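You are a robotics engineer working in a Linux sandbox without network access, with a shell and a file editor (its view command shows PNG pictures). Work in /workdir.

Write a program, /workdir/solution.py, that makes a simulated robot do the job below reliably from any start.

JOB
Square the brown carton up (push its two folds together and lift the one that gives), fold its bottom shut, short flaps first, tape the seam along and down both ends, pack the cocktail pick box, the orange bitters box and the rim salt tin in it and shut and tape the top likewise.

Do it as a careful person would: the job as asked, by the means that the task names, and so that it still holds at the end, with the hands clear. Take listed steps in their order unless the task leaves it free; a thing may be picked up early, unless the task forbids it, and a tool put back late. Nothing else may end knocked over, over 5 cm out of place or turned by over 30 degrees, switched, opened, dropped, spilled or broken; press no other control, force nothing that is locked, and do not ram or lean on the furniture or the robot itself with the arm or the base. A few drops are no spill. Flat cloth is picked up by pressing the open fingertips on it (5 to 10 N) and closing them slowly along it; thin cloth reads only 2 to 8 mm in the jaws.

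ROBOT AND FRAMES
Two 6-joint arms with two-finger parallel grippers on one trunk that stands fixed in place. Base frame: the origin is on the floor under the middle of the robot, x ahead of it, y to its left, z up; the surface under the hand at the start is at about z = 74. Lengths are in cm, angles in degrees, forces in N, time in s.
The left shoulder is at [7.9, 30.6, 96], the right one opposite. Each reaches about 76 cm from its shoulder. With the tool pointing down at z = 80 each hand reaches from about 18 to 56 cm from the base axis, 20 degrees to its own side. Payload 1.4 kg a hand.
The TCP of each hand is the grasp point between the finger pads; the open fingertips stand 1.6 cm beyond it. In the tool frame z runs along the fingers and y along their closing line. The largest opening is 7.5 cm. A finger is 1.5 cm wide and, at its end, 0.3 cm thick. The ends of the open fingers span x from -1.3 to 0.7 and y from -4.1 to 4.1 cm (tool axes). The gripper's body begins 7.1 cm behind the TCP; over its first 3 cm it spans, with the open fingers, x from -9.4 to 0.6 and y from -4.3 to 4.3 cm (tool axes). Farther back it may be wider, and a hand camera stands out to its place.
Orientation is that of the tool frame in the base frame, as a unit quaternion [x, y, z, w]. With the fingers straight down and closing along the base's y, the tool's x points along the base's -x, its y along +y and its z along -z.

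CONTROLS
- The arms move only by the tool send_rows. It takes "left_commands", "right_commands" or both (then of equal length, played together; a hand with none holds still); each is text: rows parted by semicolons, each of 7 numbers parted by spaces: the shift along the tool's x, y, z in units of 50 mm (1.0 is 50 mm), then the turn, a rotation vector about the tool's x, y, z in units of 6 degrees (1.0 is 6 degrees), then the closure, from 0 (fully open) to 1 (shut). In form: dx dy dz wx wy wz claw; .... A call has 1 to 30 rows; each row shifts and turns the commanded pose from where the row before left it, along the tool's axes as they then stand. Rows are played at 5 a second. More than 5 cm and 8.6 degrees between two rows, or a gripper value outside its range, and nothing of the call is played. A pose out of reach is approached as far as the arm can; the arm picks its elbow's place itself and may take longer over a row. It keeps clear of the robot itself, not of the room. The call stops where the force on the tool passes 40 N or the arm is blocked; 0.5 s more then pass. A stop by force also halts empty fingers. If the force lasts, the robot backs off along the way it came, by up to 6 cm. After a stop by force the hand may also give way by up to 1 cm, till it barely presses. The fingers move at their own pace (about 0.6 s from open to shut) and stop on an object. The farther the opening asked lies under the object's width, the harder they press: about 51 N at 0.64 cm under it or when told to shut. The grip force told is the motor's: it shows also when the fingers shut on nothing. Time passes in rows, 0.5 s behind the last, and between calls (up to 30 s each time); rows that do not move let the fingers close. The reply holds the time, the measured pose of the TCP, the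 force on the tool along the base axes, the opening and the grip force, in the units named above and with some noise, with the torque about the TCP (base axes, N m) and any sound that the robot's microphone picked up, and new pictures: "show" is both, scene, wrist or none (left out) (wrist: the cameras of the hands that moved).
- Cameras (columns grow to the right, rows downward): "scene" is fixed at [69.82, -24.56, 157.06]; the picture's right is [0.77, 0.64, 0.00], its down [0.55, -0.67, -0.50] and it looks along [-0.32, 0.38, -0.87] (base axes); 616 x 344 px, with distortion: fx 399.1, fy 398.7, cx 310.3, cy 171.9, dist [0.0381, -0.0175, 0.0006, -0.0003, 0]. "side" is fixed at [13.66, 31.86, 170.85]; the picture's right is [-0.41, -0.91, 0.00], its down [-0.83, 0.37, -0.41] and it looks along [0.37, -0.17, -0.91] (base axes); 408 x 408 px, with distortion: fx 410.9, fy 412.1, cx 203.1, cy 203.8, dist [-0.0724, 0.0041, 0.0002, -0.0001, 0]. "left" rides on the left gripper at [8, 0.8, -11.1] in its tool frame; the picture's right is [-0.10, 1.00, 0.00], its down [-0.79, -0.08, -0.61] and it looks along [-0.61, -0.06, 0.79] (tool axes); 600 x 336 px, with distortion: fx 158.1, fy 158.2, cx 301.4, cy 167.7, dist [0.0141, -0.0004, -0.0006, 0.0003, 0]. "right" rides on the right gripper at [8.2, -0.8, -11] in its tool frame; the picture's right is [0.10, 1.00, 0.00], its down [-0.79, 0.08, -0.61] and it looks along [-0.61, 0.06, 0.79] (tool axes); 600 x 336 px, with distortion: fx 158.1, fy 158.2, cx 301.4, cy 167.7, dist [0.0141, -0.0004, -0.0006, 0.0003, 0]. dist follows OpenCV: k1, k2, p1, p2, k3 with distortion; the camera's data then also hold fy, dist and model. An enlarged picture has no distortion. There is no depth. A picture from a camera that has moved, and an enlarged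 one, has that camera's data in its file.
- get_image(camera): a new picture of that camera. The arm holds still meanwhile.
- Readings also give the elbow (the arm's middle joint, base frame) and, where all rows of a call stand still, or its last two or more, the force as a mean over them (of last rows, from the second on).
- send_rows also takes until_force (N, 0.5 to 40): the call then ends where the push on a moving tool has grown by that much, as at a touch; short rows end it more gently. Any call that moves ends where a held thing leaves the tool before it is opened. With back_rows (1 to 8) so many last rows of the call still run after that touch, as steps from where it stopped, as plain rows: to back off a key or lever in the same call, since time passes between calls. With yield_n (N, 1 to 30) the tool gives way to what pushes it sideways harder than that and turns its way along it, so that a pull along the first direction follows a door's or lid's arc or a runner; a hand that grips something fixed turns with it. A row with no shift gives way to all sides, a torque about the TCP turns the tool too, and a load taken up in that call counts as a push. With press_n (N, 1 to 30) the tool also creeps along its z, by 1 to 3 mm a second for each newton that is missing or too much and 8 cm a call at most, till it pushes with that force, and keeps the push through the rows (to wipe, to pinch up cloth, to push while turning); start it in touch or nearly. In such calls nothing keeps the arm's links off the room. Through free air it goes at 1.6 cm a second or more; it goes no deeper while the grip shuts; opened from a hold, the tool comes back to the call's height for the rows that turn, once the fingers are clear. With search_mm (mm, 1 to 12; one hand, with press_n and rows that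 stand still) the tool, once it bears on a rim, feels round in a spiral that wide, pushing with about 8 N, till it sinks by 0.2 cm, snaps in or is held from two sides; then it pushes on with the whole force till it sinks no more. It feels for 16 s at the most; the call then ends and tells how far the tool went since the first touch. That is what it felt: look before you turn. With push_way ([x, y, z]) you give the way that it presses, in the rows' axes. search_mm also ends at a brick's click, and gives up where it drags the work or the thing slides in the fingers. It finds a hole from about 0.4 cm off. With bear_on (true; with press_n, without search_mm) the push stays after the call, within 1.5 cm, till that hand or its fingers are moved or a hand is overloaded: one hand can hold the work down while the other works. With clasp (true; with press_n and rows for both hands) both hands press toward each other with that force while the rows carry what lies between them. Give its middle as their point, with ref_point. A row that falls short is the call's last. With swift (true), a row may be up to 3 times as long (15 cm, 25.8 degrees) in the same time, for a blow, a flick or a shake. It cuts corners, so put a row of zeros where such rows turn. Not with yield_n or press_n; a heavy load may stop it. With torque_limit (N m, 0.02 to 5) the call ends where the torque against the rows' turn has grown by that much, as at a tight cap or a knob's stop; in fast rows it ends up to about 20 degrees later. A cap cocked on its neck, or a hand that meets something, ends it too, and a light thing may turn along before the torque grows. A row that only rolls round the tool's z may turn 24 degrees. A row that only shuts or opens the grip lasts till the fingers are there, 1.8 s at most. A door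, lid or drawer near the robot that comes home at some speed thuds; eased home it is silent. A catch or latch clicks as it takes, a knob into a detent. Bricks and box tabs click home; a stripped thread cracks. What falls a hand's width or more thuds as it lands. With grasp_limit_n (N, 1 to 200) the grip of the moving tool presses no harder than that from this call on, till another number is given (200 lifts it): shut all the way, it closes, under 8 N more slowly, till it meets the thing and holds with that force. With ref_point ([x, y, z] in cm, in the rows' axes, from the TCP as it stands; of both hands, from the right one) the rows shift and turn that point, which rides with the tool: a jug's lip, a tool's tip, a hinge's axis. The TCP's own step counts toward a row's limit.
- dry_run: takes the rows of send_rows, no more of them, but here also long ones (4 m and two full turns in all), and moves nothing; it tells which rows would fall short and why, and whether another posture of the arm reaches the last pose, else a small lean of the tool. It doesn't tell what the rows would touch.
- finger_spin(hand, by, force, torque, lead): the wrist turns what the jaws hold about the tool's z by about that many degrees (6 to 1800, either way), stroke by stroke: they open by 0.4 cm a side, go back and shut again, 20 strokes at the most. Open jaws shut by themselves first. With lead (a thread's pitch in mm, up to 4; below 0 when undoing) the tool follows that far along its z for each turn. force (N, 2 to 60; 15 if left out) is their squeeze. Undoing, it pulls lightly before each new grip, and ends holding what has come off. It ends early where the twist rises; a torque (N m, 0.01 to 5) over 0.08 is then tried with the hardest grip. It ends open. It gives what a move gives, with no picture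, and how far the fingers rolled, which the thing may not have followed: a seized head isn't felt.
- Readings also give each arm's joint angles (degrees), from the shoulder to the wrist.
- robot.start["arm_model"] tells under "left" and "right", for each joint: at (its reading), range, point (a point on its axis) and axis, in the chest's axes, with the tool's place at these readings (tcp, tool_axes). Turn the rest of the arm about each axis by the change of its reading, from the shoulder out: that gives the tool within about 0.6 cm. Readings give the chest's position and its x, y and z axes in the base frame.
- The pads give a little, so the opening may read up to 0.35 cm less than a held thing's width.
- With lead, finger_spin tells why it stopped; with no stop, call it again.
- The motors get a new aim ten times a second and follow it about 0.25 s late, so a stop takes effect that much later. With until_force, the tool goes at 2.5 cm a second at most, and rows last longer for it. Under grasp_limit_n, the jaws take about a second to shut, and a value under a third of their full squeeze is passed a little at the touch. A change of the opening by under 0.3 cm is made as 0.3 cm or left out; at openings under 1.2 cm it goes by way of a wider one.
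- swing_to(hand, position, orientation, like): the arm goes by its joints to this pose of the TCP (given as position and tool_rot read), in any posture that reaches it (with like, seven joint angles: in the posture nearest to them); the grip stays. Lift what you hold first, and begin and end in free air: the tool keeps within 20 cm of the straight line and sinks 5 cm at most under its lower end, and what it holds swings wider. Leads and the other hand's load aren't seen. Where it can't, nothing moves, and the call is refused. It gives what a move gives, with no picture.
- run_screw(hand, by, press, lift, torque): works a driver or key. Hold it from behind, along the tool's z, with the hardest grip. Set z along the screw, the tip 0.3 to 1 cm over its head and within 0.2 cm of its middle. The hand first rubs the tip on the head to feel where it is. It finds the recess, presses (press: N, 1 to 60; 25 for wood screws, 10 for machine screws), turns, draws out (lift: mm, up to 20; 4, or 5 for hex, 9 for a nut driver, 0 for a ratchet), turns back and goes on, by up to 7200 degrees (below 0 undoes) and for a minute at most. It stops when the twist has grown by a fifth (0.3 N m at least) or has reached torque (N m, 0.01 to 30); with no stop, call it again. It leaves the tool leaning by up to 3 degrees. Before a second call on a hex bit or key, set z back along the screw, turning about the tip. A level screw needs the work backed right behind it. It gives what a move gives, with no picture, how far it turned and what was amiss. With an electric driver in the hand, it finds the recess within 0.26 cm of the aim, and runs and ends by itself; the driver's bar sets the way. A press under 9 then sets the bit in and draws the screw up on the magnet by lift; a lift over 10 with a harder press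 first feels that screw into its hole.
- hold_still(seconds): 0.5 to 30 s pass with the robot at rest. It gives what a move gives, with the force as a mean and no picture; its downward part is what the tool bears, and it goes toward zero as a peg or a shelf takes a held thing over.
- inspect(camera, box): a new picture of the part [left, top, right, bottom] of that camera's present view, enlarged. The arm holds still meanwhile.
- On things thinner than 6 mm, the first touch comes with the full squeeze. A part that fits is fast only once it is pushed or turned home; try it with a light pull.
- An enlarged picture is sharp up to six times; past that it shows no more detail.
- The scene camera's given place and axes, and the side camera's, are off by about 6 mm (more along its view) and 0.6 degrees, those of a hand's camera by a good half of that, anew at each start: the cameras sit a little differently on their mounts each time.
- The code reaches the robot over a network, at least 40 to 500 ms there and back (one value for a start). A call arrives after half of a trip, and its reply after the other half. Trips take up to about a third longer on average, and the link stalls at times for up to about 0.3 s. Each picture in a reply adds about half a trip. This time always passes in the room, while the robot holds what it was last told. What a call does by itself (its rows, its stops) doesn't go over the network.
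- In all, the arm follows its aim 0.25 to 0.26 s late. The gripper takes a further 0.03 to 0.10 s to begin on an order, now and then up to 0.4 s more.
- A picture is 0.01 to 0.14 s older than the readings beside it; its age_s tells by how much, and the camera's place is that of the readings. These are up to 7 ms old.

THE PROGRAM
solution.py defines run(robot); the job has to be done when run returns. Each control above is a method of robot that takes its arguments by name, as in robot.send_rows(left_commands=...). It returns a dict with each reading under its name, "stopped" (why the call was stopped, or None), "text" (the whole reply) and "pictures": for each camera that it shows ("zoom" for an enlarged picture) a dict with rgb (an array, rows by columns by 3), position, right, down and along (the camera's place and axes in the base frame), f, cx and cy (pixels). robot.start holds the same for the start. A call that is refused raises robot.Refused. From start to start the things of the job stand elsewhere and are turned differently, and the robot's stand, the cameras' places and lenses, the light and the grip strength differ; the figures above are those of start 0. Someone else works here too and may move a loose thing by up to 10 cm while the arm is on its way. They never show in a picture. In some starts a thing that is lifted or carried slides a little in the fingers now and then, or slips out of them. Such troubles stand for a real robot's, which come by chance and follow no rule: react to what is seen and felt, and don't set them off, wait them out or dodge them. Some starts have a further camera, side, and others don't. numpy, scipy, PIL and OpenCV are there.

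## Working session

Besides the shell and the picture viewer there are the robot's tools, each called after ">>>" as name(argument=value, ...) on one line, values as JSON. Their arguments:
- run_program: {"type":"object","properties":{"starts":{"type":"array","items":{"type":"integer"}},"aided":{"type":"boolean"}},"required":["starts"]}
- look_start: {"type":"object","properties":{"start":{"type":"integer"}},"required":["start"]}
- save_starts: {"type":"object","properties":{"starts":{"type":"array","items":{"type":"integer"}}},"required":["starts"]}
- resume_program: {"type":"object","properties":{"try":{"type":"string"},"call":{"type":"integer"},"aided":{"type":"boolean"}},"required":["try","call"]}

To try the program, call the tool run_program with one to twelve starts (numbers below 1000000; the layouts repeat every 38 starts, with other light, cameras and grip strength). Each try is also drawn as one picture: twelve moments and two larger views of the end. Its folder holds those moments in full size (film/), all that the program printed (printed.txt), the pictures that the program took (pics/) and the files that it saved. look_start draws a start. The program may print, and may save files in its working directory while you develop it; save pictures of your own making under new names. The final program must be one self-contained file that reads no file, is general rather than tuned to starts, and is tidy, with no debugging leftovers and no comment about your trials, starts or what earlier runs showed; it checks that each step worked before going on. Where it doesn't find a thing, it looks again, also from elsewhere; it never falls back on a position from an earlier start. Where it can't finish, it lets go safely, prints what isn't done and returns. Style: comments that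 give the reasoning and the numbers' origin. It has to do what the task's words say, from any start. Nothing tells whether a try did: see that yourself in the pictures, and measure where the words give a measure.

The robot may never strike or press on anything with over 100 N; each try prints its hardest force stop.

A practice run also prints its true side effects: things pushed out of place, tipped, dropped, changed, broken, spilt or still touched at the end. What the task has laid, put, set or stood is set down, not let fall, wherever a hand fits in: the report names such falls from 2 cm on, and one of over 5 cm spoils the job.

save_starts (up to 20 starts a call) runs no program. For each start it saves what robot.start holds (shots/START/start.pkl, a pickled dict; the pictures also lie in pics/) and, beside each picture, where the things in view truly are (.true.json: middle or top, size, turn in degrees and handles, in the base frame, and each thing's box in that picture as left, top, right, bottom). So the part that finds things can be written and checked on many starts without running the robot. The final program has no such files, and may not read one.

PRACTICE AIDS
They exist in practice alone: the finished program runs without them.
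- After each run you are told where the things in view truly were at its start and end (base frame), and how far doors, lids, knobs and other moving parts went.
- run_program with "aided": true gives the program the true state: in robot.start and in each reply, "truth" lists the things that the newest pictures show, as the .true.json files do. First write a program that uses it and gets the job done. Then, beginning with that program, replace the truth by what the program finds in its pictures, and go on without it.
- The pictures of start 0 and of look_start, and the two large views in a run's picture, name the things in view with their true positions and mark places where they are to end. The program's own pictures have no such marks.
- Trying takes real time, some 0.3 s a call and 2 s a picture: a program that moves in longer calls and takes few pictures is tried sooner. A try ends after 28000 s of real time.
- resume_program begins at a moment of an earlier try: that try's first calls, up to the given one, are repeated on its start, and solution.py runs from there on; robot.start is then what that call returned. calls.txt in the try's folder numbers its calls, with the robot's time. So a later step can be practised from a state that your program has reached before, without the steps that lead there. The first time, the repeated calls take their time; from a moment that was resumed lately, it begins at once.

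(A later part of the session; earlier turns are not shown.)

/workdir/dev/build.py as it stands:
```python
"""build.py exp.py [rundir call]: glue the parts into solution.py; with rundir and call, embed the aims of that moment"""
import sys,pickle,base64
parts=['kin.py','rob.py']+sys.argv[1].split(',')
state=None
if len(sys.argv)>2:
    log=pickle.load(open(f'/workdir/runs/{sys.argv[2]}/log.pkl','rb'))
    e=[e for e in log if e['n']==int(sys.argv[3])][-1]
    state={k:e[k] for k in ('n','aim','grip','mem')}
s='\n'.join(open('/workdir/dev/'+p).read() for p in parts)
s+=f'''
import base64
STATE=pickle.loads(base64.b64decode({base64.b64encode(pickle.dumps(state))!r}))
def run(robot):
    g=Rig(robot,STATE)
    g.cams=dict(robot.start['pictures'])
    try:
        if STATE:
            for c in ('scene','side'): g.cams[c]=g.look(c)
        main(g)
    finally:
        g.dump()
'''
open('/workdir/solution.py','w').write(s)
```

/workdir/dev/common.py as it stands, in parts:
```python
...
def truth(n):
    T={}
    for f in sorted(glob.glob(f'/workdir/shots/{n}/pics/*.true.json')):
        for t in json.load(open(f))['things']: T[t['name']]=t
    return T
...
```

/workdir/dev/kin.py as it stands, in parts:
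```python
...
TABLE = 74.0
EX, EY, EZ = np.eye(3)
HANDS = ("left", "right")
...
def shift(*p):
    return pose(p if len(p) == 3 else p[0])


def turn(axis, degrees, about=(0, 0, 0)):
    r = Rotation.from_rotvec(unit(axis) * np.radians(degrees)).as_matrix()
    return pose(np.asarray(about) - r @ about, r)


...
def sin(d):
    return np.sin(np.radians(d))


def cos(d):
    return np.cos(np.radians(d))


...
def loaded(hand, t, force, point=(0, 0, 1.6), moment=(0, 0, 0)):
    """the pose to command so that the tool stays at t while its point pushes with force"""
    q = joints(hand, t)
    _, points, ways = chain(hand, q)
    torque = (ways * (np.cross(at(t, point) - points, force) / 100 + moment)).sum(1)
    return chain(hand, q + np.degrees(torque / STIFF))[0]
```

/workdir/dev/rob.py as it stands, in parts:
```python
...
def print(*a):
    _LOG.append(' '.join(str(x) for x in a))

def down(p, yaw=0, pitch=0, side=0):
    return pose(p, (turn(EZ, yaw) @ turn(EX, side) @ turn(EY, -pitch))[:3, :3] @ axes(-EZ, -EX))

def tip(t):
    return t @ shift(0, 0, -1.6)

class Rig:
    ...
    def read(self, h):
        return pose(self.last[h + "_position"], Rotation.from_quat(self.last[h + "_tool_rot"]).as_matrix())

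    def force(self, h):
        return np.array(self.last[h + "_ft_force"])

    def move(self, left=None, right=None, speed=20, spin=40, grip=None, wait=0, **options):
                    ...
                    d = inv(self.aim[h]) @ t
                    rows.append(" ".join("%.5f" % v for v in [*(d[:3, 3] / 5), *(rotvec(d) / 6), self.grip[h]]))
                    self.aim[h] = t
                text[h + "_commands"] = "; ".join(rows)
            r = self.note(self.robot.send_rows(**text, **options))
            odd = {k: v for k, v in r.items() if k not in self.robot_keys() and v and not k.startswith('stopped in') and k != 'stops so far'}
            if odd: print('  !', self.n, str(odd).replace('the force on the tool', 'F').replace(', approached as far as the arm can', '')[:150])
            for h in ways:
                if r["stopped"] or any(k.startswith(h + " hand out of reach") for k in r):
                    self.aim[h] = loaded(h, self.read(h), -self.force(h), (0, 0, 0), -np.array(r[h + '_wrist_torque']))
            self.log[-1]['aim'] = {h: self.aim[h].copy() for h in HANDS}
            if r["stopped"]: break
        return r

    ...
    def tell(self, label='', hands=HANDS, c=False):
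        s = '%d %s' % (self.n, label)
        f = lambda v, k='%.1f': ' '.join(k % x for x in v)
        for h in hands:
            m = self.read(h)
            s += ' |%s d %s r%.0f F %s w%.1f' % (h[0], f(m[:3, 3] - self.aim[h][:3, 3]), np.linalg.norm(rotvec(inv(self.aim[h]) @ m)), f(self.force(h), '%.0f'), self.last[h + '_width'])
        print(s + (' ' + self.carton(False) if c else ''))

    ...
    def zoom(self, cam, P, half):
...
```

```bash
cd /workdir/dev; ./F zoom 2 1
```

```text
/workdir/runs/015_start21
45 34.5 -1 80 |l d -0.1 0.1 -0.0 r0 F -0 1 -1 w0.0 |r d -0.5 -0.8 -0.2 r2 F -2 -0 -4 w2.2 |C 35.4 12.6 74.2 y -92.0 t 0 W 91.2 b 0 - 0 0 t 0 - 0 0
    |G [26.8, -14.6, 81.2] y 78.0 t 1 roller [34.62 -1.85 81.2 ]
46 34.5 0.8 80 |l d -0.0 1.3 -0.6 r4 F -1 9 3 w0.0 |r d -1.6 -2.8 -0.6 r9 F -2 -10 -4 w2.2 |C 35.4 12.6 74.2 y -92.0 t 0 W 89.0 b 0 - 0 0 t 0 - 0 0
    |G [26.8, -12.4, 81.4] y 78.0 t 1 roller [34.62  0.35 81.4 ]
47 36.5 0.8 80 |l d -0.0 1.3 -0.7 r5 F -1 7 2 w0.0 |r d -1.6 -2.7 -0.5 r9 F -2 -8 -5 w2.2 |C 36.3 12.5 74.2 y -87.0 t 0 W 89.3 b 0 0 0 0 t 0 - 0 0
    |G [28.7, -12.4, 81.5] y 78.0 t 1 roller [36.52  0.35 81.5 ]
49 38 -2 80 |l d -0.1 -0.0 0.1 r1 F -0 -0 0 w0.0 |r d -0.3 -0.5 -0.1 r2 F -2 0 -4 w2.2 |C 36.3 12.5 74.2 y -87.0 t 0 W 87.8 b 0 - 0 0 t 0 - 0 0
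    |G [30.5, -15.2, 81.5] y 78.0 t 1 roller [38.32 -2.45 81.5 ]
  ! 51 {'right hand out of reach': "row 16 (row 16: the arm would meet the robot's body; short by 0.5 cm and 1.0 degrees)"}
51 34.5 -1 52 |l d -0.1 -0.0 0.1 r1 F 0 0 1 w0.0 |r d 1.6 -0.9 0.0 r6 F 7 -2 -5 w2.2 |C 36.3 12.5 74.2 y -87.0 t 0 W 87.8 b 0 0 0 0 t 0 - 0 0
    |G [23.9, -10.6, 81.4] y 57.0 t 5 roller [35.77 -1.5  81.4 ]
  ! 52 {'right hand out of reach': "row 1 (row 1: the arm would meet the robot's body; short by 0.7 cm and 1.0 degrees)"}
52 34.5 0.8 52 |l d -0.1 0.6 -0.2 r2 F 0 -0 -0 w0.0 |r d 1.4 -0.7 0.0 r6 F 6 -2 -4 w2.2 |C 36.3 12.5 74.2 y -87.0 t 0 W 87.8 b 0 0 0 0 t 0 - 0 0
    |G [23.9, -10.6, 81.4] y 57.0 t 5 roller [35.77 -1.5  81.4 ]
53 36.5 0.8 52 |l d -0.1 0.9 -0.4 r3 F 1 1 -1 w0.0 |r d 0.6 -1.3 -0.2 r4 F -0 -4 -4 w2.2 |C 36.2 13.1 74.2 y -87.0 t 0 W 89.8 b 0 1 0 0 t 0 - 0 0
    |G [24.9, -7.1, 81.8] y 52.0 t 5 roller [37.52  0.93 81.8 ]
55 38 -2 52 |l d -0.2 0.5 -0.2 r1 F -0 -1 -0 w0.0 |r d 0.1 -0.3 -0.1 r1 F 0 0 -4 w2.2 |C 36.2 13.1 74.2 y -87.0 t 0 W 89.5 b 0 1 0 0 t 0 - 0 0
    |G [25.7, -10.0, 81.7] y 50.0 t 3 roller [38.59 -2.41 81.7 ]
  ! 57 {'right hand out of reach': "row 4 (row 4: the arm would meet the robot's body; short by 0.6 cm and 0.0 degrees)"}
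57 34.5 -1 52 |l d -0.2 0.5 -0.2 r1 F -1 -0 0 w0.0 |r d 1.1 -1.1 0.0 r6 F 6 -2 -2 w2.2 |C 36.2 13.1 74.2 y -87.0 t 0 W 89.5 b 0 1 0 0 t 0 - 0 0
    |G [24.7, -9.5, 81.9] y 53.0 t 7 roller [37.18 -1.25 81.9 ]
  ! 58 {'right hand out of reach': "row 3 (row 3: the arm would meet the robot's body; short by 0.5 cm and 1.0 degrees)"}
58 34.5 0.8 52 |l d -0.0 1.8 -1.0 r6 F -1 -0 0 w0.0 |r d 0.1 -2.5 -0.3 r7 F 4 -4 -4 w2.2 |C 36.2 13.1 74.2 y -87.0 t 0 W 88.2 b 0 1 0 0 t 0 - 0 0
    |G [24.2, -8.4, 82.0] y 56.0 t 7 roller [36.23  0.49 82.  ]
59 36.5 0.8 52 |l d -0.1 2.3 -1.2 r8 F 0 3 0 w0.0 |r d -0.5 -3.7 -0.7 r10 F 3 -8 -4 w2.2 |C 36.2 13.1 74.2 y -87.0 t 0 W 92.5 b 0 1 0 0 t 0 - 0 0
    |G [24.4, -7.3, 81.5] y 55.0 t 4 roller [36.58  1.38 81.5 ]
61 38 -2 52 |l d -0.1 1.7 -0.7 r5 F -1 -1 -1 w0.0 |r d -0.4 -0.8 -0.2 r2 F -0 1 -4 w2.2 |C 36.2 13.2 74.2 y -87.0 t 0 W 91.2 b 0 1 0 0 t 0 - 0 0
    |G [25.3, -10.5, 81.3] y 51.0 t 1 roller [38.06 -2.69 81.3 ]
['red tape gun', 'tape gun board']
6
```

View /workdir/view/p.png

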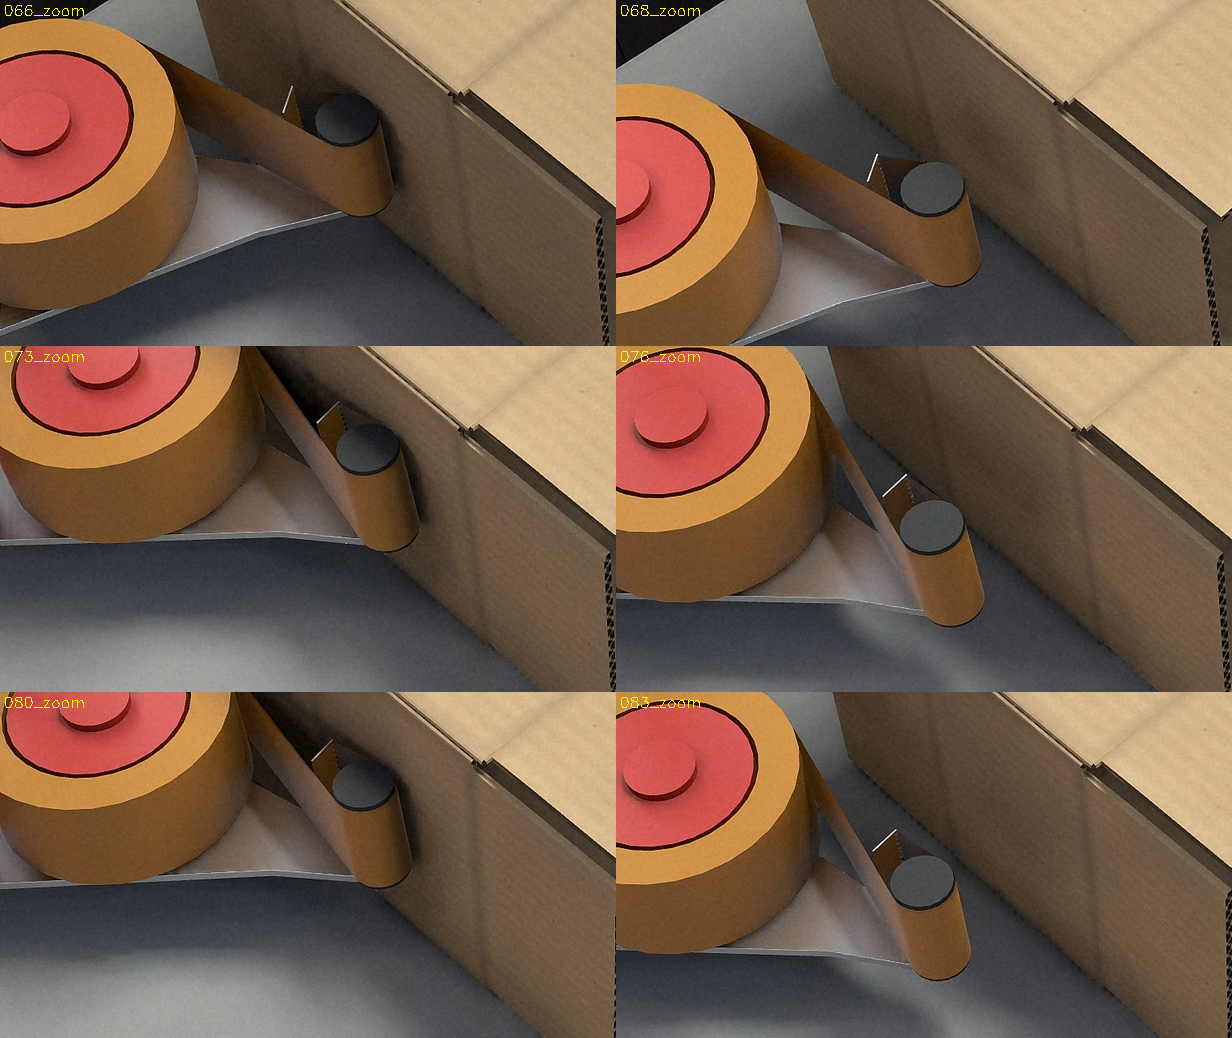

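```bash
cd /workdir/dev
cat > e7.py <<'E'
def main(g):
    c = g.truth['brown carton']
    C = shift(c['centre'][0], c['centre'][1] + .15, TABLE + 7.85) @ turn(EZ, c['yaw'] + 90)
    def pinch(C, gap, f, pitch):
        w = C[:3, 1]
        return dict(left=loaded('left', C @ tip(down((0, 10.85 + gap, 0), 0, 0, 0)) @ shift(0, 0, 1.6) @ turn(EY, -pitch) @ turn(EX, 40) @ shift(0, 0, -1.6), -f * w),
                    right=loaded('right', C @ tip(down((0, -10.85 - gap, 0))) @ shift(0, 0, 1.6) @ turn(EY, -pitch) @ turn(EX, -40) @ shift(0, 0, -1.6), f * w))
    def go(*ps, **k):
        g.move(left=[p['left'] for p in ps], right=[p['right'] for p in ps], **k); g.tell(c=1)
    go(pinch(shift(0, 0, 4) @ C, 2.5, 0, 30), pinch(C, 2, 0, 55))
    go(pinch(C, .2, 6, 55), speed=4, spin=15, wait=1)
    g.zoom('scene', (35, 10, 84), 25)
    D = shift(37, 5, TABLE + 16)
    go(pinch(shift(0, 0, 8) @ C, .2, 6, 55), pinch(D, .2, 6, 55), speed=8)
    go(*[pinch(D @ turn(EY, a), .2, 6, 55) for a in range(10, 91, 10)], spin=25)
    g.zoom('scene', (35, 10, 84), 25)
    E = shift(37, 5, TABLE + 12.7) @ turn(EY, 90)
    go(pinch(E, .2, 6, 55), speed=4, wait=1)
    go(pinch(E, 2, 0, 55), speed=4, wait=1)
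    g.zoom('scene', (35, 10, 84), 25); g.zoom('side', (35, 10, 84), 25)
E
python3 build.py e7.py 012_start21 30
```

```text
(no output)
```

>>> resume_program(try="012_start21", call=30, aided=true)

```text
start 21: the program ran to its end; ended at 63 s after 12 calls; force stops 0; side effects: carton left is still touched; picture: runs/016_start21/film.png
truly, at the start (base frame, cm): brown carton middle [34.8, 12.3, 74.2], turned -90.0 degrees; cocktail pick box middle [43.9, 40.0, 76.0], turned -80.0 degrees; brown carton inside top [30.3, 12.3, 81.8], turned -90.0 degrees; orange bitters box middle [52.8, 41.5, 76.9], turned -80.0 degrees; rim salt tin middle [34.7, 38.4, 76.8], turned -80.0 degrees; brown carton back bottom flap middle [25.9, -2.7, 75.1], turned to 0.0 degrees (shut 90.0, open 0.0); brown carton back wall middle [34.8, -2.7, 75.1], turned to 178.0 degrees (shut 90.0, open 0.0); brown carton front bottom flap middle [25.9, 12.3, 74.2], turned to 0.0 degrees (shut 90.0, open 0.0); brown carton left bottom flap middle [26.3, 15.3, 74.8], turned to 0.0 degrees (shut 90.0, open 0.0); brown carton left wall middle [34.8, 15.3, 74.8], turned to 2.0 degrees (shut 90.0, open 0.0); brown carton back top flap middle [43.7, -2.7, 75.1], turned to 0.0 degrees (shut 90.0, open 0.0); brown carton front top flap middle [43.7, 12.3, 74.2], turned to 0.0 degrees (shut 90.0, open 0.0); brown carton left top flap middle [43.3, 15.3, 74.8], turned to 0.0 degrees (shut 90.0, open 0.0); red tape gun middle [37.3, -28.9, 77.8], turned 0.0 degrees; tape gun board middle [37.8, -29.2, 74.4], turned -90.0 degrees; gift board middle [43.4, 39.9, 74.4], turned -80.0 degrees
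truly, at the end (base frame, cm): brown carton middle [28.3, 4.7, 86.6], turned -91.0 degrees; cocktail pick box middle [43.9, 40.0, 76.0], turned -80.0 degrees; brown carton inside top [36.0, 4.5, 91.1], turned -91.0 degrees; orange bitters box middle [52.8, 41.5, 76.9], turned -80.0 degrees; rim salt tin middle [34.7, 38.4, 76.8], turned -80.0 degrees; brown carton left wall middle [36.2, 15.4, 86.6], turned to 91.5 degrees (shut 90.0, open 0.0); brown carton right wall middle [35.9, -5.9, 86.6], turned to 91.5 degrees (shut 90.0, open 0.0); brown carton left bottom flap middle [36.2, 15.4, 95.1], turned to 0.0 degrees (shut 90.0, open 0.0); brown carton right bottom flap middle [35.9, -5.9, 95.1], turned to -0.0 degrees (shut 90.0, open 0.0); brown carton right top flap middle [35.9, -5.9, 78.2], turned to -0.0 degrees (shut 90.0, open 0.0); brown carton left top flap middle [36.2, 15.4, 78.2], turned to 0.0 degrees (shut 90.0, open 0.0); brown carton back wall middle [43.7, 4.9, 86.6], turned to 88.5 degrees (shut 90.0, open 0.0); brown carton back bottom flap middle [43.7, 4.9, 95.5], turned to 0.0 degrees (shut 90.0, open 0.0); brown carton front bottom flap middle [28.3, 4.7, 95.5], turned to 0.0 degrees (shut 90.0, open 0.0); brown carton back top flap middle [43.7, 4.9, 77.8], turned to -0.4 degrees (shut 90.0, open 0.0); brown carton front top flap middle [28.4, 4.7, 77.8], turned to 0.6 degrees (shut 90.0, open 0.0)
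truly, parts that move: brown carton back bottom flap turns from 90 (shut) to 0 (open) degrees: 0 at the start, 0 to 0 on the way, 0 at the end; brown carton back wall turns from 90 (shut) to 0 (open) degrees: 178 at the start, 87.8 to 178 on the way, 88.5 at the end; brown carton front bottom flap turns from 90 (shut) to 0 (open) degrees: 0 at the start, 0 to 0 on the way, 0 at the end; brown carton left bottom flap turns from 90 (shut) to 0 (open) degrees: 0 at the start, 0 to 0 on the way, 0 at the end; brown carton left wall turns from 90 (shut) to 0 (open) degrees: 2 at the start, 2 to 92.2 on the way, 91.5 at the end; brown carton back top flap turns from 90 (shut) to 0 (open) degrees: 0 at the start, -0.4 to 0 on the way, -0.4 at the end; brown carton front top flap turns from 90 (shut) to 0 (open) degrees: 0 at the start, 0 to 0.6 on the way, 0.6 at the end; brown carton left top flap turns from 90 (shut) to 0 (open) degrees: 0 at the start, 0 to 0 on the way, 0 at the end
```

```bash
cd /workdir/dev; ./F zoom 2 1
```

```text
/workdir/runs/016_start21
33  |l d -0.1 0.0 -0.0 r1 F -1 -1 1 w0.0 |r d -0.0 -0.0 0.0 r0 F 0 0 2 w0.0 |C 35.4 12.6 74.2 y -92.0 t 0 W 91.2 b 0 0 0 0 t 0 0 0 0
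34  |l d 0.7 1.1 -0.4 r4 F -0 8 2 w0.0 |r d 0.3 -1.1 -0.8 r4 F -1 -6 3 w0.0 |C 35.8 12.7 74.2 y -92.0 t 0 W 91.3 b 0 0 0 0 t 0 0 0 0
36  |l d 0.3 0.8 -0.5 r3 F 0 4 0 w0.0 |r d 0.4 -1.0 -0.8 r4 F -1 -4 -3 w0.0 |C 37.2 5.0 82.1 y -90.0 t 2 W 91.3 b 0 0 0 0 t 0 0 0 0
  ! margin left [ -3.41  51.22  69.59  91.79 -45.62  -4.45]
  ! 37 {'left hand out of reach': 'row 27 (row 27: joint 4 at its end (1 is at the shoulder); short by 0.1 cm and 3.0 degrees)'}
37  |l d -0.9 0.9 -0.3 r4 F -3 4 -0 w0.0 |r d -0.2 -0.9 -0.5 r3 F -2 -4 1 w0.0 |C 28.8 4.9 88.6 y -92.0 t 87 W 92.2 b 0 0 0 0 t 0 0 0 0
39  |l d -1.2 0.8 0.0 r3 F 0 4 2 w0.0 |r d -0.3 -0.9 -0.3 r2 F -3 -6 3 w0.0 |C 28.3 4.7 86.6 y -91.0 t 90 W 92.1 b 0 0 0 0 t 0 0 1 0
  ! margin left [ -0.58  54.54  71.61  88.44 -40.33  -0.62]
  ! 40 {'left hand out of reach': 'row 2 (row 2: joint 4 at its end (1 is at the shoulder); short by 0.8 cm and 1.0 degrees)'}
40  |l d 0.4 -0.1 -0.3 r1 F 2 -0 -1 w0.0 |r d -0.0 1.3 0.1 r2 F 0 1 -2 w0.0 |C 28.3 4.7 86.6 y -91.0 t 90 W 91.5 b 0 0 0 0 t 0 0 1 0
4
```

View /workdir/view/p.png

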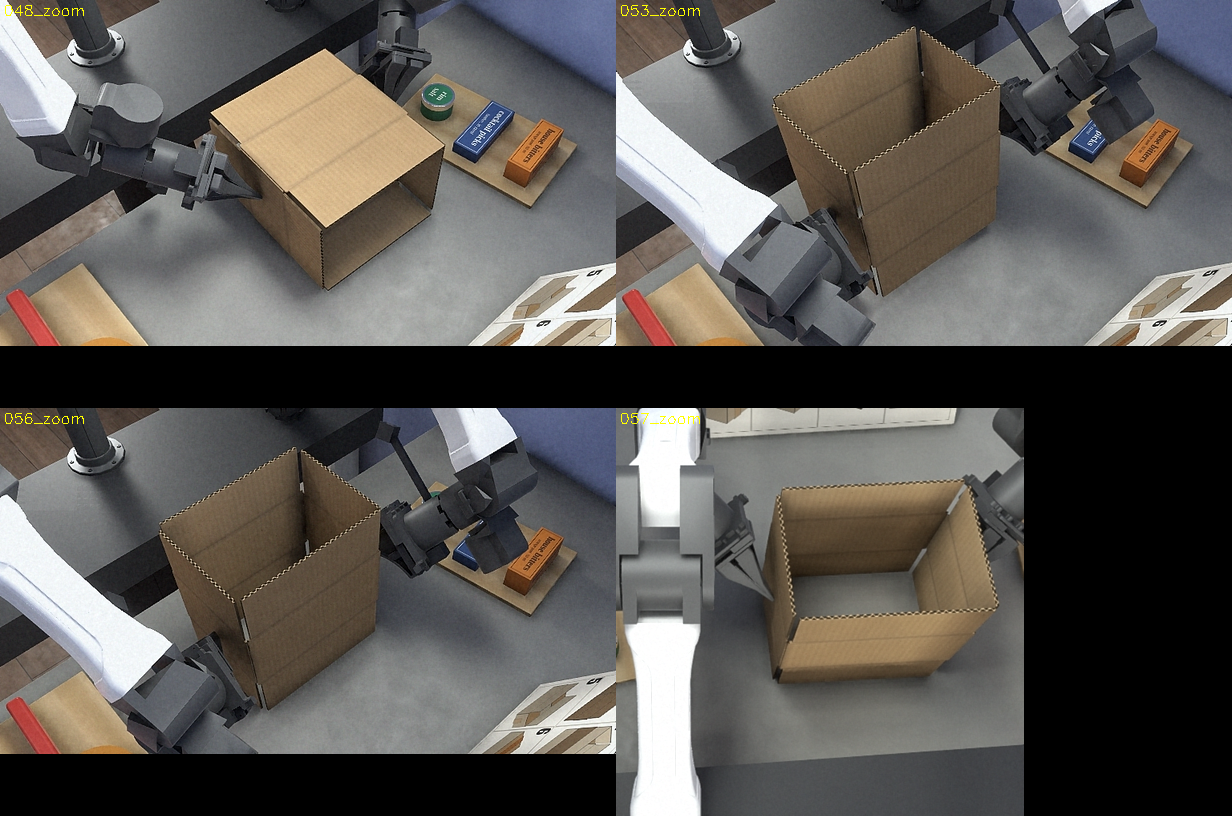

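```bash
cd /workdir/dev
cat > e8.py <<'E'
def main(g):
    C = shift(36.0, 4.75, 91.3) @ turn(EZ, -1)
    def pair(a, r=5, gap=.45, tilt=None):
        t = tilt if tilt is not None else np.interp(a, [0, 90, 125], [50, 35, 15])
        y, z = 10.65 - r * sin(a) + gap * cos(a), r * cos(a) + gap * sin(a)
        return dict(left=C @ tip(down((-3, y, z), side=-t)), right=C @ tip(down((-3, -y, z), side=t)))
    def go(*ps, **k):
        g.move(left=[p['left'] for p in ps], right=[p['right'] for p in ps], **k); g.tell(c=1)
    go(pair(0, -4, 3), pair(0, 5, 2))
    go(*[pair(a) for a in range(0, 46, 15)], speed=6)
    go(*[pair(a) for a in range(60, 91, 15)], speed=6)
    g.zoom('scene', (35, 5, 92), 22)
    go(pair(60), pair(30))
    go(pair(60), pair(90), speed=6, wait=25)
    go(pair(60), pair(30))
    go(pair(60), pair(90), pair(110), speed=6)
    go(pair(90), pair(60), pair(30))
    go(pair(60), pair(90), pair(110), pair(125), speed=6)
    g.zoom('scene', (35, 5, 92), 22)
    go(pair(90), pair(60), pair(30))
    g.zoom('scene', (35, 5, 92), 22); g.zoom('side', (35, 5, 92), 22)
E
python3 build.py e8.py 016_start21 42
```

```text
(no output)
```

>>> resume_program(try="016_start21", call=42, aided=true)

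```text
start 21: the program ran to its end; ended at 90 s after 17 calls; force stops 0; side effects: none; picture: runs/017_start21/film.png
truly, at the start (base frame, cm): brown carton middle [34.8, 12.3, 74.2], turned -90.0 degrees; cocktail pick box middle [43.9, 40.0, 76.0], turned -80.0 degrees; brown carton inside top [30.3, 12.3, 81.8], turned -90.0 degrees; orange bitters box middle [52.8, 41.5, 76.9], turned -80.0 degrees; rim salt tin middle [34.7, 38.4, 76.8], turned -80.0 degrees; brown carton back bottom flap middle [25.9, -2.7, 75.1], turned to 0.0 degrees (shut 90.0, open 0.0); brown carton back wall middle [34.8, -2.7, 75.1], turned to 178.0 degrees (shut 90.0, open 0.0); brown carton front bottom flap middle [25.9, 12.3, 74.2], turned to 0.0 degrees (shut 90.0, open 0.0); brown carton left bottom flap middle [26.3, 15.3, 74.8], turned to 0.0 degrees (shut 90.0, open 0.0); brown carton left wall middle [34.8, 15.3, 74.8], turned to 2.0 degrees (shut 90.0, open 0.0); brown carton back top flap middle [43.7, -2.7, 75.1], turned to 0.0 degrees (shut 90.0, open 0.0); brown carton front top flap middle [43.7, 12.3, 74.2], turned to 0.0 degrees (shut 90.0, open 0.0); brown carton left top flap middle [43.3, 15.3, 74.8], turned to 0.0 degrees (shut 90.0, open 0.0); red tape gun middle [37.3, -28.9, 77.8], turned 0.0 degrees; tape gun board middle [37.8, -29.2, 74.4], turned -90.0 degrees; gift board middle [43.4, 39.9, 74.4], turned -80.0 degrees
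truly, at the end (base frame, cm): brown carton middle [28.1, -0.7, 86.6], turned -85.0 degrees; cocktail pick box middle [43.9, 40.0, 76.0], turned -80.0 degrees; brown carton inside top [35.8, -0.1, 91.1], turned -85.0 degrees; orange bitters box middle [52.8, 41.5, 76.9], turned -80.0 degrees; rim salt tin middle [34.7, 38.4, 76.8], turned -80.0 degrees; brown carton left bottom flap middle [35.0, 9.8, 95.1], turned to 3.2 degrees (shut 90.0, open 0.0); brown carton front bottom flap middle [28.1, -0.7, 95.5], turned to 0.0 degrees (shut 90.0, open 0.0); brown carton right bottom flap middle [36.6, -9.5, 94.7], turned to 27.0 degrees (shut 90.0, open 0.0); brown carton left wall middle [35.0, 10.1, 86.6], turned to 85.9 degrees (shut 90.0, open 0.0); brown carton back bottom flap middle [43.5, -0.5, 95.5], turned to -1.0 degrees (shut 90.0, open 0.0); brown carton right wall middle [36.7, -11.2, 86.6], turned to 85.9 degrees (shut 90.0, open 0.0); brown carton back wall middle [43.5, -0.5, 86.6], turned to 94.1 degrees (shut 90.0, open 0.0); brown carton left top flap middle [35.0, 10.1, 78.2], turned to 0.0 degrees (shut 90.0, open 0.0); brown carton front top flap middle [28.2, -0.7, 77.8], turned to 0.7 degrees (shut 90.0, open 0.0); brown carton right top flap middle [36.6, -11.2, 78.2], turned to -0.0 degrees (shut 90.0, open 0.0); brown carton back top flap middle [43.5, -0.5, 77.8], turned to 0.2 degrees (shut 90.0, open 0.0)
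truly, parts that move: brown carton back bottom flap turns from 90 (shut) to 0 (open) degrees: 0 at the start, -1 to 0 on the way, -1 at the end; brown carton back wall turns from 90 (shut) to 0 (open) degrees: 178 at the start, 87.8 to 178 on the way, 94.1 at the end; brown carton front bottom flap turns from 90 (shut) to 0 (open) degrees: 0 at the start, 0 to 0 on the way, 0 at the end; brown carton left bottom flap turns from 90 (shut) to 0 (open) degrees: 0 at the start, 0 to 12.4 on the way, 3.2 at the end; brown carton left wall turns from 90 (shut) to 0 (open) degrees: 2 at the start, 2 to 92.2 on the way, 85.9 at the end; brown carton back top flap turns from 90 (shut) to 0 (open) degrees: 0 at the start, -1 to 0.2 on the way, 0.2 at the end; brown carton front top flap turns from 90 (shut) to 0 (open) degrees: 0 at the start, 0 to 1.7 on the way, 0.7 at the end; brown carton left top flap turns from 90 (shut) to 0 (open) degrees: 0 at the start, 0 to 0 on the way, 0 at the end
```

```bash
cd /workdir/dev; ./F zoom 2 1 99 0.8
```

```text
/workdir/runs/017_start21
45  |l d 0.2 -0.1 -0.5 r2 F -0 1 -1 w0.0 |r d 0.1 1.3 -0.1 r2 F 0 0 -1 w0.0 |C 28.3 4.7 86.6 y -91.0 t 90 W 91.5 b 0 0 0 0 t 0 0 1 0
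46  |l d 0.3 0.3 -0.3 r2 F 2 7 3 w0.0 |r d -0.2 0.7 0.1 r1 F -1 -5 2 w0.0 |C 28.0 2.6 86.6 y -90.0 t 90 W 86.8 b 12 58 0 0 t 0 0 1 0
47  |l d 0.4 -0.2 -0.0 r2 F -0 1 0 w0.0 |r d 0.2 1.4 0.6 r2 F -3 -2 -0 w0.0 |C 28.1 -0.7 86.6 y -87.0 t 90 W 86.8 b 3 40 0 0 t 0 0 1 0
49  |l d 0.4 -0.1 -0.3 r2 F 3 0 0 w0.0 |r d 0.3 1.2 0.2 r2 F -2 -0 0 w0.0 |C 28.0 -0.6 86.6 y -87.0 t 90 W 86.7 b 3 27 0 0 t 0 0 1 0
51  |l d 0.6 -0.2 -0.1 r2 F -1 0 1 w0.0 |r d 0.1 1.2 0.7 r2 F 1 -2 2 w0.0 |C 28.0 -0.7 86.6 y -87.0 t 90 W 86.7 b 3 38 0 0 t 0 0 1 0
52  |l d 0.4 -0.2 -0.3 r2 F -0 -1 -3 w0.0 |r d 0.2 1.1 0.1 r2 F 3 0 0 w0.0 |C 28.0 -0.6 86.6 y -87.0 t 90 W 86.7 b 3 27 0 0 t 0 0 1 0
53  |l d 0.4 -0.6 1.1 r3 F 0 11 24 w0.0 |r d 0.3 1.2 0.6 r2 F -4 -3 0 w0.0 |C 28.1 -1.1 86.6 y -86.0 t 90 W 87.1 b 3 46 0 0 t 0 0 1 -1
54  |l d 0.6 -0.0 -0.4 r2 F 1 0 -1 w0.0 |r d 0.3 1.1 0.3 r2 F 3 1 1 w0.0 |C 28.0 -1.0 86.6 y -86.0 t 90 W 86.4 b 3 27 0 0 t 0 0 2 -1
55  |l d 0.8 -0.6 0.1 r3 F -1 2 5 w0.0 |r d 0.3 1.2 0.6 r2 F -2 -3 1 w0.0 |C 28.2 -0.7 86.6 y -85.0 t 90 W 86.0 b 11 50 0 -1 t 0 0 1 0
57  |l d 0.5 -0.3 -0.6 r2 F 3 -0 0 w0.0 |r d 0.2 1.1 0.2 r2 F 3 2 -0 w0.0 |C 28.1 -0.7 86.6 y -85.0 t 90 W 85.9 b 3 27 0 -1 t 0 0 1 0
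4
```

View /workdir/view/p.png

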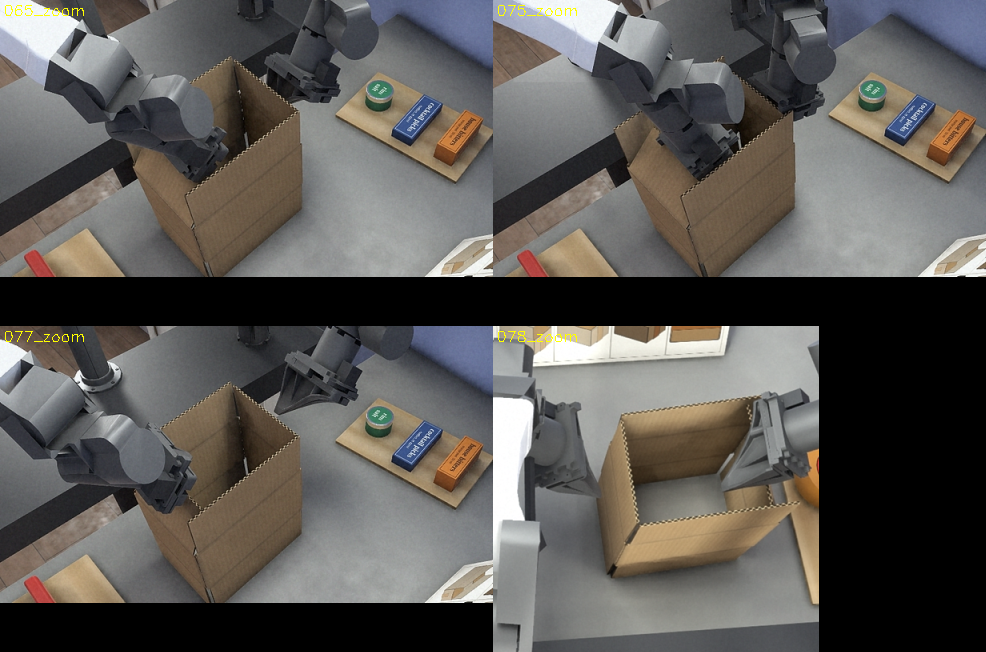

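```bash
cd /workdir/dev; python3 - <<'E'
import re
s=open('rob.py').read()
s=s.replace('any(k.startswith(h + " hand out of reach") for k in r)','any("out of reach" in k for k in r)')
s=s.replace('''    def force(self, h):''','''    def sync(self):
        for h in HANDS: self.aim[h] = self.read(h)

    def force(self, h):''')
open('rob.py','w').write(s)
E
python3 - <<'E'
import pickle
for e in pickle.load(open('/workdir/runs/016_start21/log.pkl','rb')):
    if e['n']==40: print(e['r']['text'][:1500])
E
cat > e8.py <<'E'
def main(g):
    g.sync()
    C = shift(36.0, 4.75, 91.3) @ turn(EZ, -1)
    def pair(a, r=5.5, gap=.45, tilt=None):
        t = tilt if tilt is not None else np.interp(a, [0, 90, 125], [50, 35, 15])
        y, z = 10.65 - r * sin(a) + gap * cos(a), r * cos(a) + gap * sin(a)
        return dict(left=C @ tip(down((-3, 11.1, -1.2), side=-40)), right=C @ tip(down((-3, -y, z), side=t)))
    def go(*ps, **k):
        g.move(left=[p['left'] for p in ps], right=[p['right'] for p in ps], **k); g.tell(c=1)
    go(pair(0, -4, 3), pair(0, 5, 2))
    for a in (45, 90, 110, 125):
        for w in (0, 40):
            go(*[pair(b) for b in np.linspace(a - 60 if a > 45 else 0, a, 5)], speed=6, wait=w)
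            go(*[pair(b) for b in np.linspace(a, a - 60 if a > 45 else 0, 3)])
    g.zoom('scene', (35, 5, 92), 22); g.zoom('side', (35, 5, 92), 22)
E
python3 build.py e8.py 016_start21 42
```

```text
time: 62.4
left_position: [36.92, 16.86, 88.38]
left_tool_rot: [-0.12, 0.884, -0.336, -0.303]
left_ft_force: [1.8, -0.4, -0.6]
left_wrist_torque: [0.04, 0.01, -0.04]
left_width: 0.0
left_gripper_force: 41.6
left_joint angles: [2.8, 53.4, 0.0, 74.2, 87.8, 46.5, 3.8]
left_elbow: [29.2, 28.9, 111.69]
left hand out of reach, approached as far as the arm can: row 2 (row 2: joint 4 at its end (1 is at the shoulder); short by 0.8 cm and 1.0 degrees)
right_position: [37.7, -7.6, 87.8]
right_tool_rot: [0.108, 0.891, 0.338, -0.284]
right_ft_force: [0.4, 0.8, -1.8]
right_wrist_torque: [0.01, -0.02, -0.02]
right_width: 0.0
right_gripper_force: 41.6
right_joint angles: [15.0, 53.7, 0.0, 71.8, 76.4, 41.1, 18.7]
right_elbow: [28.52, -24.0, 111.59]
left joints allow a turn about the tool's z of: [10.0, -110.0]
right joints allow a turn about the tool's z of: [100.0, -140.0]
chest position: [-0.0, 0.0, 96.02]
chest axes: [[1.0, 0.0, 0.0], [0.0, 1.0, 0.0], [0.0, 0.0, 1.0]]
```

>>> resume_program(try="016_start21", call=42, aided=true)

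```text
start 21: the program ran to its end; ended at 133 s after 25 calls; force stops 0; side effects: none; picture: runs/018_start21/film.png
truly, at the start (base frame, cm): brown carton middle [34.8, 12.3, 74.2], turned -90.0 degrees; cocktail pick box middle [43.9, 40.0, 76.0], turned -80.0 degrees; brown carton inside top [30.3, 12.3, 81.8], turned -90.0 degrees; orange bitters box middle [52.8, 41.5, 76.9], turned -80.0 degrees; rim salt tin middle [34.7, 38.4, 76.8], turned -80.0 degrees; brown carton back bottom flap middle [25.9, -2.7, 75.1], turned to 0.0 degrees (shut 90.0, open 0.0); brown carton back wall middle [34.8, -2.7, 75.1], turned to 178.0 degrees (shut 90.0, open 0.0); brown carton front bottom flap middle [25.9, 12.3, 74.2], turned to 0.0 degrees (shut 90.0, open 0.0); brown carton left bottom flap middle [26.3, 15.3, 74.8], turned to 0.0 degrees (shut 90.0, open 0.0); brown carton left wall middle [34.8, 15.3, 74.8], turned to 2.0 degrees (shut 90.0, open 0.0); brown carton back top flap middle [43.7, -2.7, 75.1], turned to 0.0 degrees (shut 90.0, open 0.0); brown carton front top flap middle [43.7, 12.3, 74.2], turned to 0.0 degrees (shut 90.0, open 0.0); brown carton left top flap middle [43.3, 15.3, 74.8], turned to 0.0 degrees (shut 90.0, open 0.0); red tape gun middle [37.3, -28.9, 77.8], turned 0.0 degrees; tape gun board middle [37.8, -29.2, 74.4], turned -90.0 degrees; gift board middle [43.4, 39.9, 74.4], turned -80.0 degrees
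truly, at the end (base frame, cm): brown carton middle [28.0, 5.2, 86.6], turned -91.0 degrees; cocktail pick box middle [43.9, 40.0, 76.0], turned -80.0 degrees; brown carton inside top [35.7, 5.1, 91.1], turned -91.0 degrees; orange bitters box middle [52.8, 41.5, 76.9], turned -80.0 degrees; rim salt tin middle [34.7, 38.4, 76.8], turned -80.0 degrees; brown carton right bottom flap middle [35.6, -2.2, 92.7], turned to 68.8 degrees (shut 90.0, open 0.0); brown carton left bottom flap middle [35.9, 15.6, 95.1], turned to 0.0 degrees (shut 90.0, open 0.0); brown carton left wall middle [35.9, 15.6, 86.6], turned to 89.1 degrees (shut 90.0, open 0.0); brown carton front bottom flap middle [28.0, 5.2, 95.5], turned to 0.0 degrees (shut 90.0, open 0.0); brown carton right wall middle [35.5, -5.7, 86.6], turned to 89.1 degrees (shut 90.0, open 0.0); brown carton back bottom flap middle [43.4, 4.7, 95.5], turned to 0.0 degrees (shut 90.0, open 0.0); brown carton left top flap middle [35.9, 15.6, 78.2], turned to -0.0 degrees (shut 90.0, open 0.0); brown carton back wall middle [43.4, 4.7, 86.6], turned to 90.9 degrees (shut 90.0, open 0.0); brown carton right top flap middle [35.5, -5.7, 78.2], turned to 0.0 degrees (shut 90.0, open 0.0); brown carton front top flap middle [28.1, 5.2, 77.8], turned to 0.6 degrees (shut 90.0, open 0.0); brown carton back top flap middle [43.4, 4.7, 77.8], turned to -0.2 degrees (shut 90.0, open 0.0)
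truly, parts that move: brown carton back bottom flap turns from 90 (shut) to 0 (open) degrees: 0 at the start, 0 to 0 on the way, 0 at the end; brown carton back wall turns from 90 (shut) to 0 (open) degrees: 178 at the start, 88.5 to 178 on the way, 90.9 at the end; brown carton front bottom flap turns from 90 (shut) to 0 (open) degrees: 0 at the start, 0 to 0 on the way, 0 at the end; brown carton left bottom flap turns from 90 (shut) to 0 (open) degrees: 0 at the start, 0 to 0 on the way, 0 at the end; brown carton left wall turns from 90 (shut) to 0 (open) degrees: 2 at the start, 2 to 91.5 on the way, 89.1 at the end; brown carton back top flap turns from 90 (shut) to 0 (open) degrees: 0 at the start, -0.4 to 0 on the way, -0.2 at the end; brown carton front top flap turns from 90 (shut) to 0 (open) degrees: 0 at the start, 0 to 0.7 on the way, 0.6 at the end; brown carton left top flap turns from 90 (shut) to 0 (open) degrees: 0 at the start, 0 to 0 on the way, -0 at the end
```

```bash
cd /workdir/dev; ./L
```

```text
/workdir/runs/018_start21
45  |l d 0.1 -0.3 0.2 r1 F 1 1 -0 w0.0 |r d 0.1 0.3 -0.0 r1 F 0 0 -2 w0.0 |C 28.3 4.6 86.6 y -91.0 t 90 W 91.3 b 0 0 0 0 t 0 0 1 0
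46  |l d 0.1 0.2 -0.1 r1 F 2 4 2 w0.0 |r d -0.4 -0.4 -0.1 r1 F 0 -6 2 w0.0 |C 28.0 5.4 86.9 y -92.0 t 90 W 90.3 b 0 35 0 0 t 0 0 1 0
47  |l d 0.0 0.1 -0.1 r1 F 3 2 1 w0.0 |r d 0.0 0.1 -0.0 r0 F 2 1 1 w0.0 |C 28.1 5.3 86.6 y -92.0 t 90 W 89.5 b 0 15 0 0 t 0 0 1 0
49  |l d 0.0 0.1 -0.1 r1 F 2 3 0 w0.0 |r d 0.0 -0.2 0.4 r1 F -2 -5 1 w0.0 |C 28.1 5.3 86.6 y -92.0 t 90 W 89.4 b 0 34 0 0 t 0 0 1 0
50  |l d 0.0 0.1 -0.1 r1 F 2 1 0 w0.0 |r d 0.2 0.1 0.1 r0 F 3 0 1 w0.0 |C 28.1 5.3 86.6 y -92.0 t 90 W 89.4 b 0 17 0 0 t 0 0 1 0
51  |l d 0.0 0.1 -0.1 r1 F 2 1 -1 w0.0 |r d 0.0 0.2 0.8 r2 F -0 -2 4 w0.0 |C 28.1 5.3 86.6 y -91.0 t 90 W 89.3 b 0 77 0 0 t 0 0 1 0
52  |l d 0.0 0.1 -0.0 r1 F 1 2 0 w0.0 |r d 0.4 -0.0 0.3 r0 F 3 1 -0 w0.0 |C 28.1 5.3 86.6 y -91.0 t 90 W 89.3 b 0 38 0 0 t 0 0 1 0
54  |l d 0.0 0.1 -0.0 r1 F 2 1 0 w0.0 |r d 0.0 0.2 0.7 r2 F -3 -2 4 w0.0 |C 28.1 5.3 86.6 y -91.0 t 90 W 89.3 b 0 79 0 0 t 0 0 1 0
55  |l d 0.0 0.0 -0.0 r1 F 2 2 -0 w0.0 |r d 0.2 0.0 0.2 r1 F 2 1 1 w0.0 |C 28.0 5.3 86.6 y -91.0 t 90 W 89.3 b 0 46 0 0 t 0 0 1 0
56  |l d 0.0 0.0 -0.0 r1 F 2 2 0 w0.0 |r d 0.1 0.2 0.7 r2 F -4 -2 2 w0.0 |C 28.0 5.3 86.6 y -91.0 t 90 W 89.2 b 0 99 0 0 t 0 0 1 0
57  |l d 0.0 0.0 -0.0 r1 F 2 0 -0 w0.0 |r d 0.1 0.1 0.1 r0 F 3 2 0 w0.0 |C 28.0 5.2 86.6 y -91.0 t 90 W 89.2 b 0 51 0 0 t 0 0 1 0
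59  |l d 0.0 0.0 -0.0 r1 F 1 1 0 w0.0 |r d -0.0 0.3 0.6 r2 F -2 -1 3 w0.0 |C 28.0 5.2 86.6 y -91.0 t 90 W 89.2 b 0 100 0 0 t 0 0 1 0
60  |l d 0.0 0.0 -0.0 r1 F 2 1 -0 w0.0 |r d 0.0 0.0 0.1 r0 F 3 0 0 w0.0 |C 28.0 5.2 86.6 y -91.0 t 90 W 89.2 b 0 59 0 0 t 0 0 1 0
61  |l d 0.0 0.0 -0.0 r1 F 3 1 0 w0.0 |r d -0.1 0.3 0.6 r1 F -2 -2 2 w0.0 |C 28.0 5.2 86.6 y -91.0 t 90 W 89.1 b 0 115 0 0 t 0 0 1 0
62  |l d 0.0 0.0 -0.0 r1 F 2 1 1 w0.0 |r d 0.3 0.1 0.2 r0 F 1 -0 -0 w0.0 |C 28.0 5.2 86.6 y -91.0 t 90 W 89.1 b 0 63 0 0 t 0 0 1 0
64  |l d 0.0 0.0 -0.0 r1 F 3 1 0 w0.0 |r d 0.1 0.3 0.7 r2 F -2 -2 2 w0.0 |C 28.0 5.2 86.6 y -91.0 t 90 W 89.1 b 0 115 0 0 t 0 0 1 0
65  |l d 0.0 0.0 -0.0 r1 F 2 2 1 w0.0 |r d 0.2 0.1 0.2 r0 F 2 2 0 w0.0 |C 28.0 5.2 86.6 y -91.0 t 90 W 89.1 b 0 69 0 0 t 0 0 1 0
```

```bash
cd /workdir/dev
cat > e9.py <<'E'
def main(g):
    C = shift(35.7, 4.95, 91.3) @ turn(EZ, -1)
    def arc(a, h, r=5.7, gap=.2):
        return h - r * sin(a) + gap * cos(a), r * cos(a) + gap * sin(a)
    def short(a, **k):
        y, z = arc(a, 10.65, **k)
        return dict(right=C @ tip(down((-3, -11.0, -1.2), side=40)), left=C @ tip(down((-3, y, z), side=-np.interp(a, [0, 90, 125], [50, 35, 15]))))
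    def go(*ps, **k):
        g.move(left=[p['left'] for p in ps], right=[p['right'] for p in ps], **k); g.tell(c=1)
    Lt = lambda *p, pitch=0: C @ tip(down(p, side=-40, pitch=pitch))
    Rt = lambda *p, pitch=0: C @ tip(down(p, side=40, pitch=pitch))
    go(dict(left=Lt(-3, 13, -1), right=Rt(-3, -13, 3)), dict(left=short(0, gap=2)['left'], right=Rt(-3, -13, -1.2)), short(0, gap=2))
    go(*[short(b) for b in np.linspace(0, 125, 9)], speed=6, wait=10)
    go(short(95), short(60))
    go(dict(left=Lt(0, 14, 5), right=Rt(-10, -14, -1, pitch=55)), dict(left=Lt(10, 14, 5.5), right=Rt(-10, 0, -1, pitch=55)), dict(left=Lt(10, 0, 5.5), right=Rt(-8.4, 0, -1, pitch=55)))
    def back(a):
        x, z = arc(a, 7.7, 6)
        return dict(left=Lt(x + .6, 0, z + .35), right=Rt(-8.4, 0, -1, pitch=55))
    go(*[back(a) for a in (0, 15, 30)], speed=5)
    go(*[back(a) for a in (45, 60)], speed=5)
    g.zoom('scene', (35, 5, 92), 22)
    go(*[back(a) for a in (75, 90, 105)], speed=5, wait=10)
    g.zoom('scene', (35, 5, 92), 22)
    def front(a, **k):
        x, z = arc(a, 7.7, 6, **k)
        return dict(left=Lt(3.5, 2, .3), right=Rt(-x - .5, -1.5, z + .6, pitch=55))
    go(front(0, gap=2))
    go(*[front(a) for a in (0, 15, 30, 45)], speed=5)
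    go(*[front(a) for a in (60, 75, 90, 100)], speed=5, wait=10)
    g.zoom('scene', (35, 5, 92), 22); g.zoom('side', (35, 5, 92), 22)
E
python3 build.py e9.py 018_start21 67
```

```text
(no output)
```

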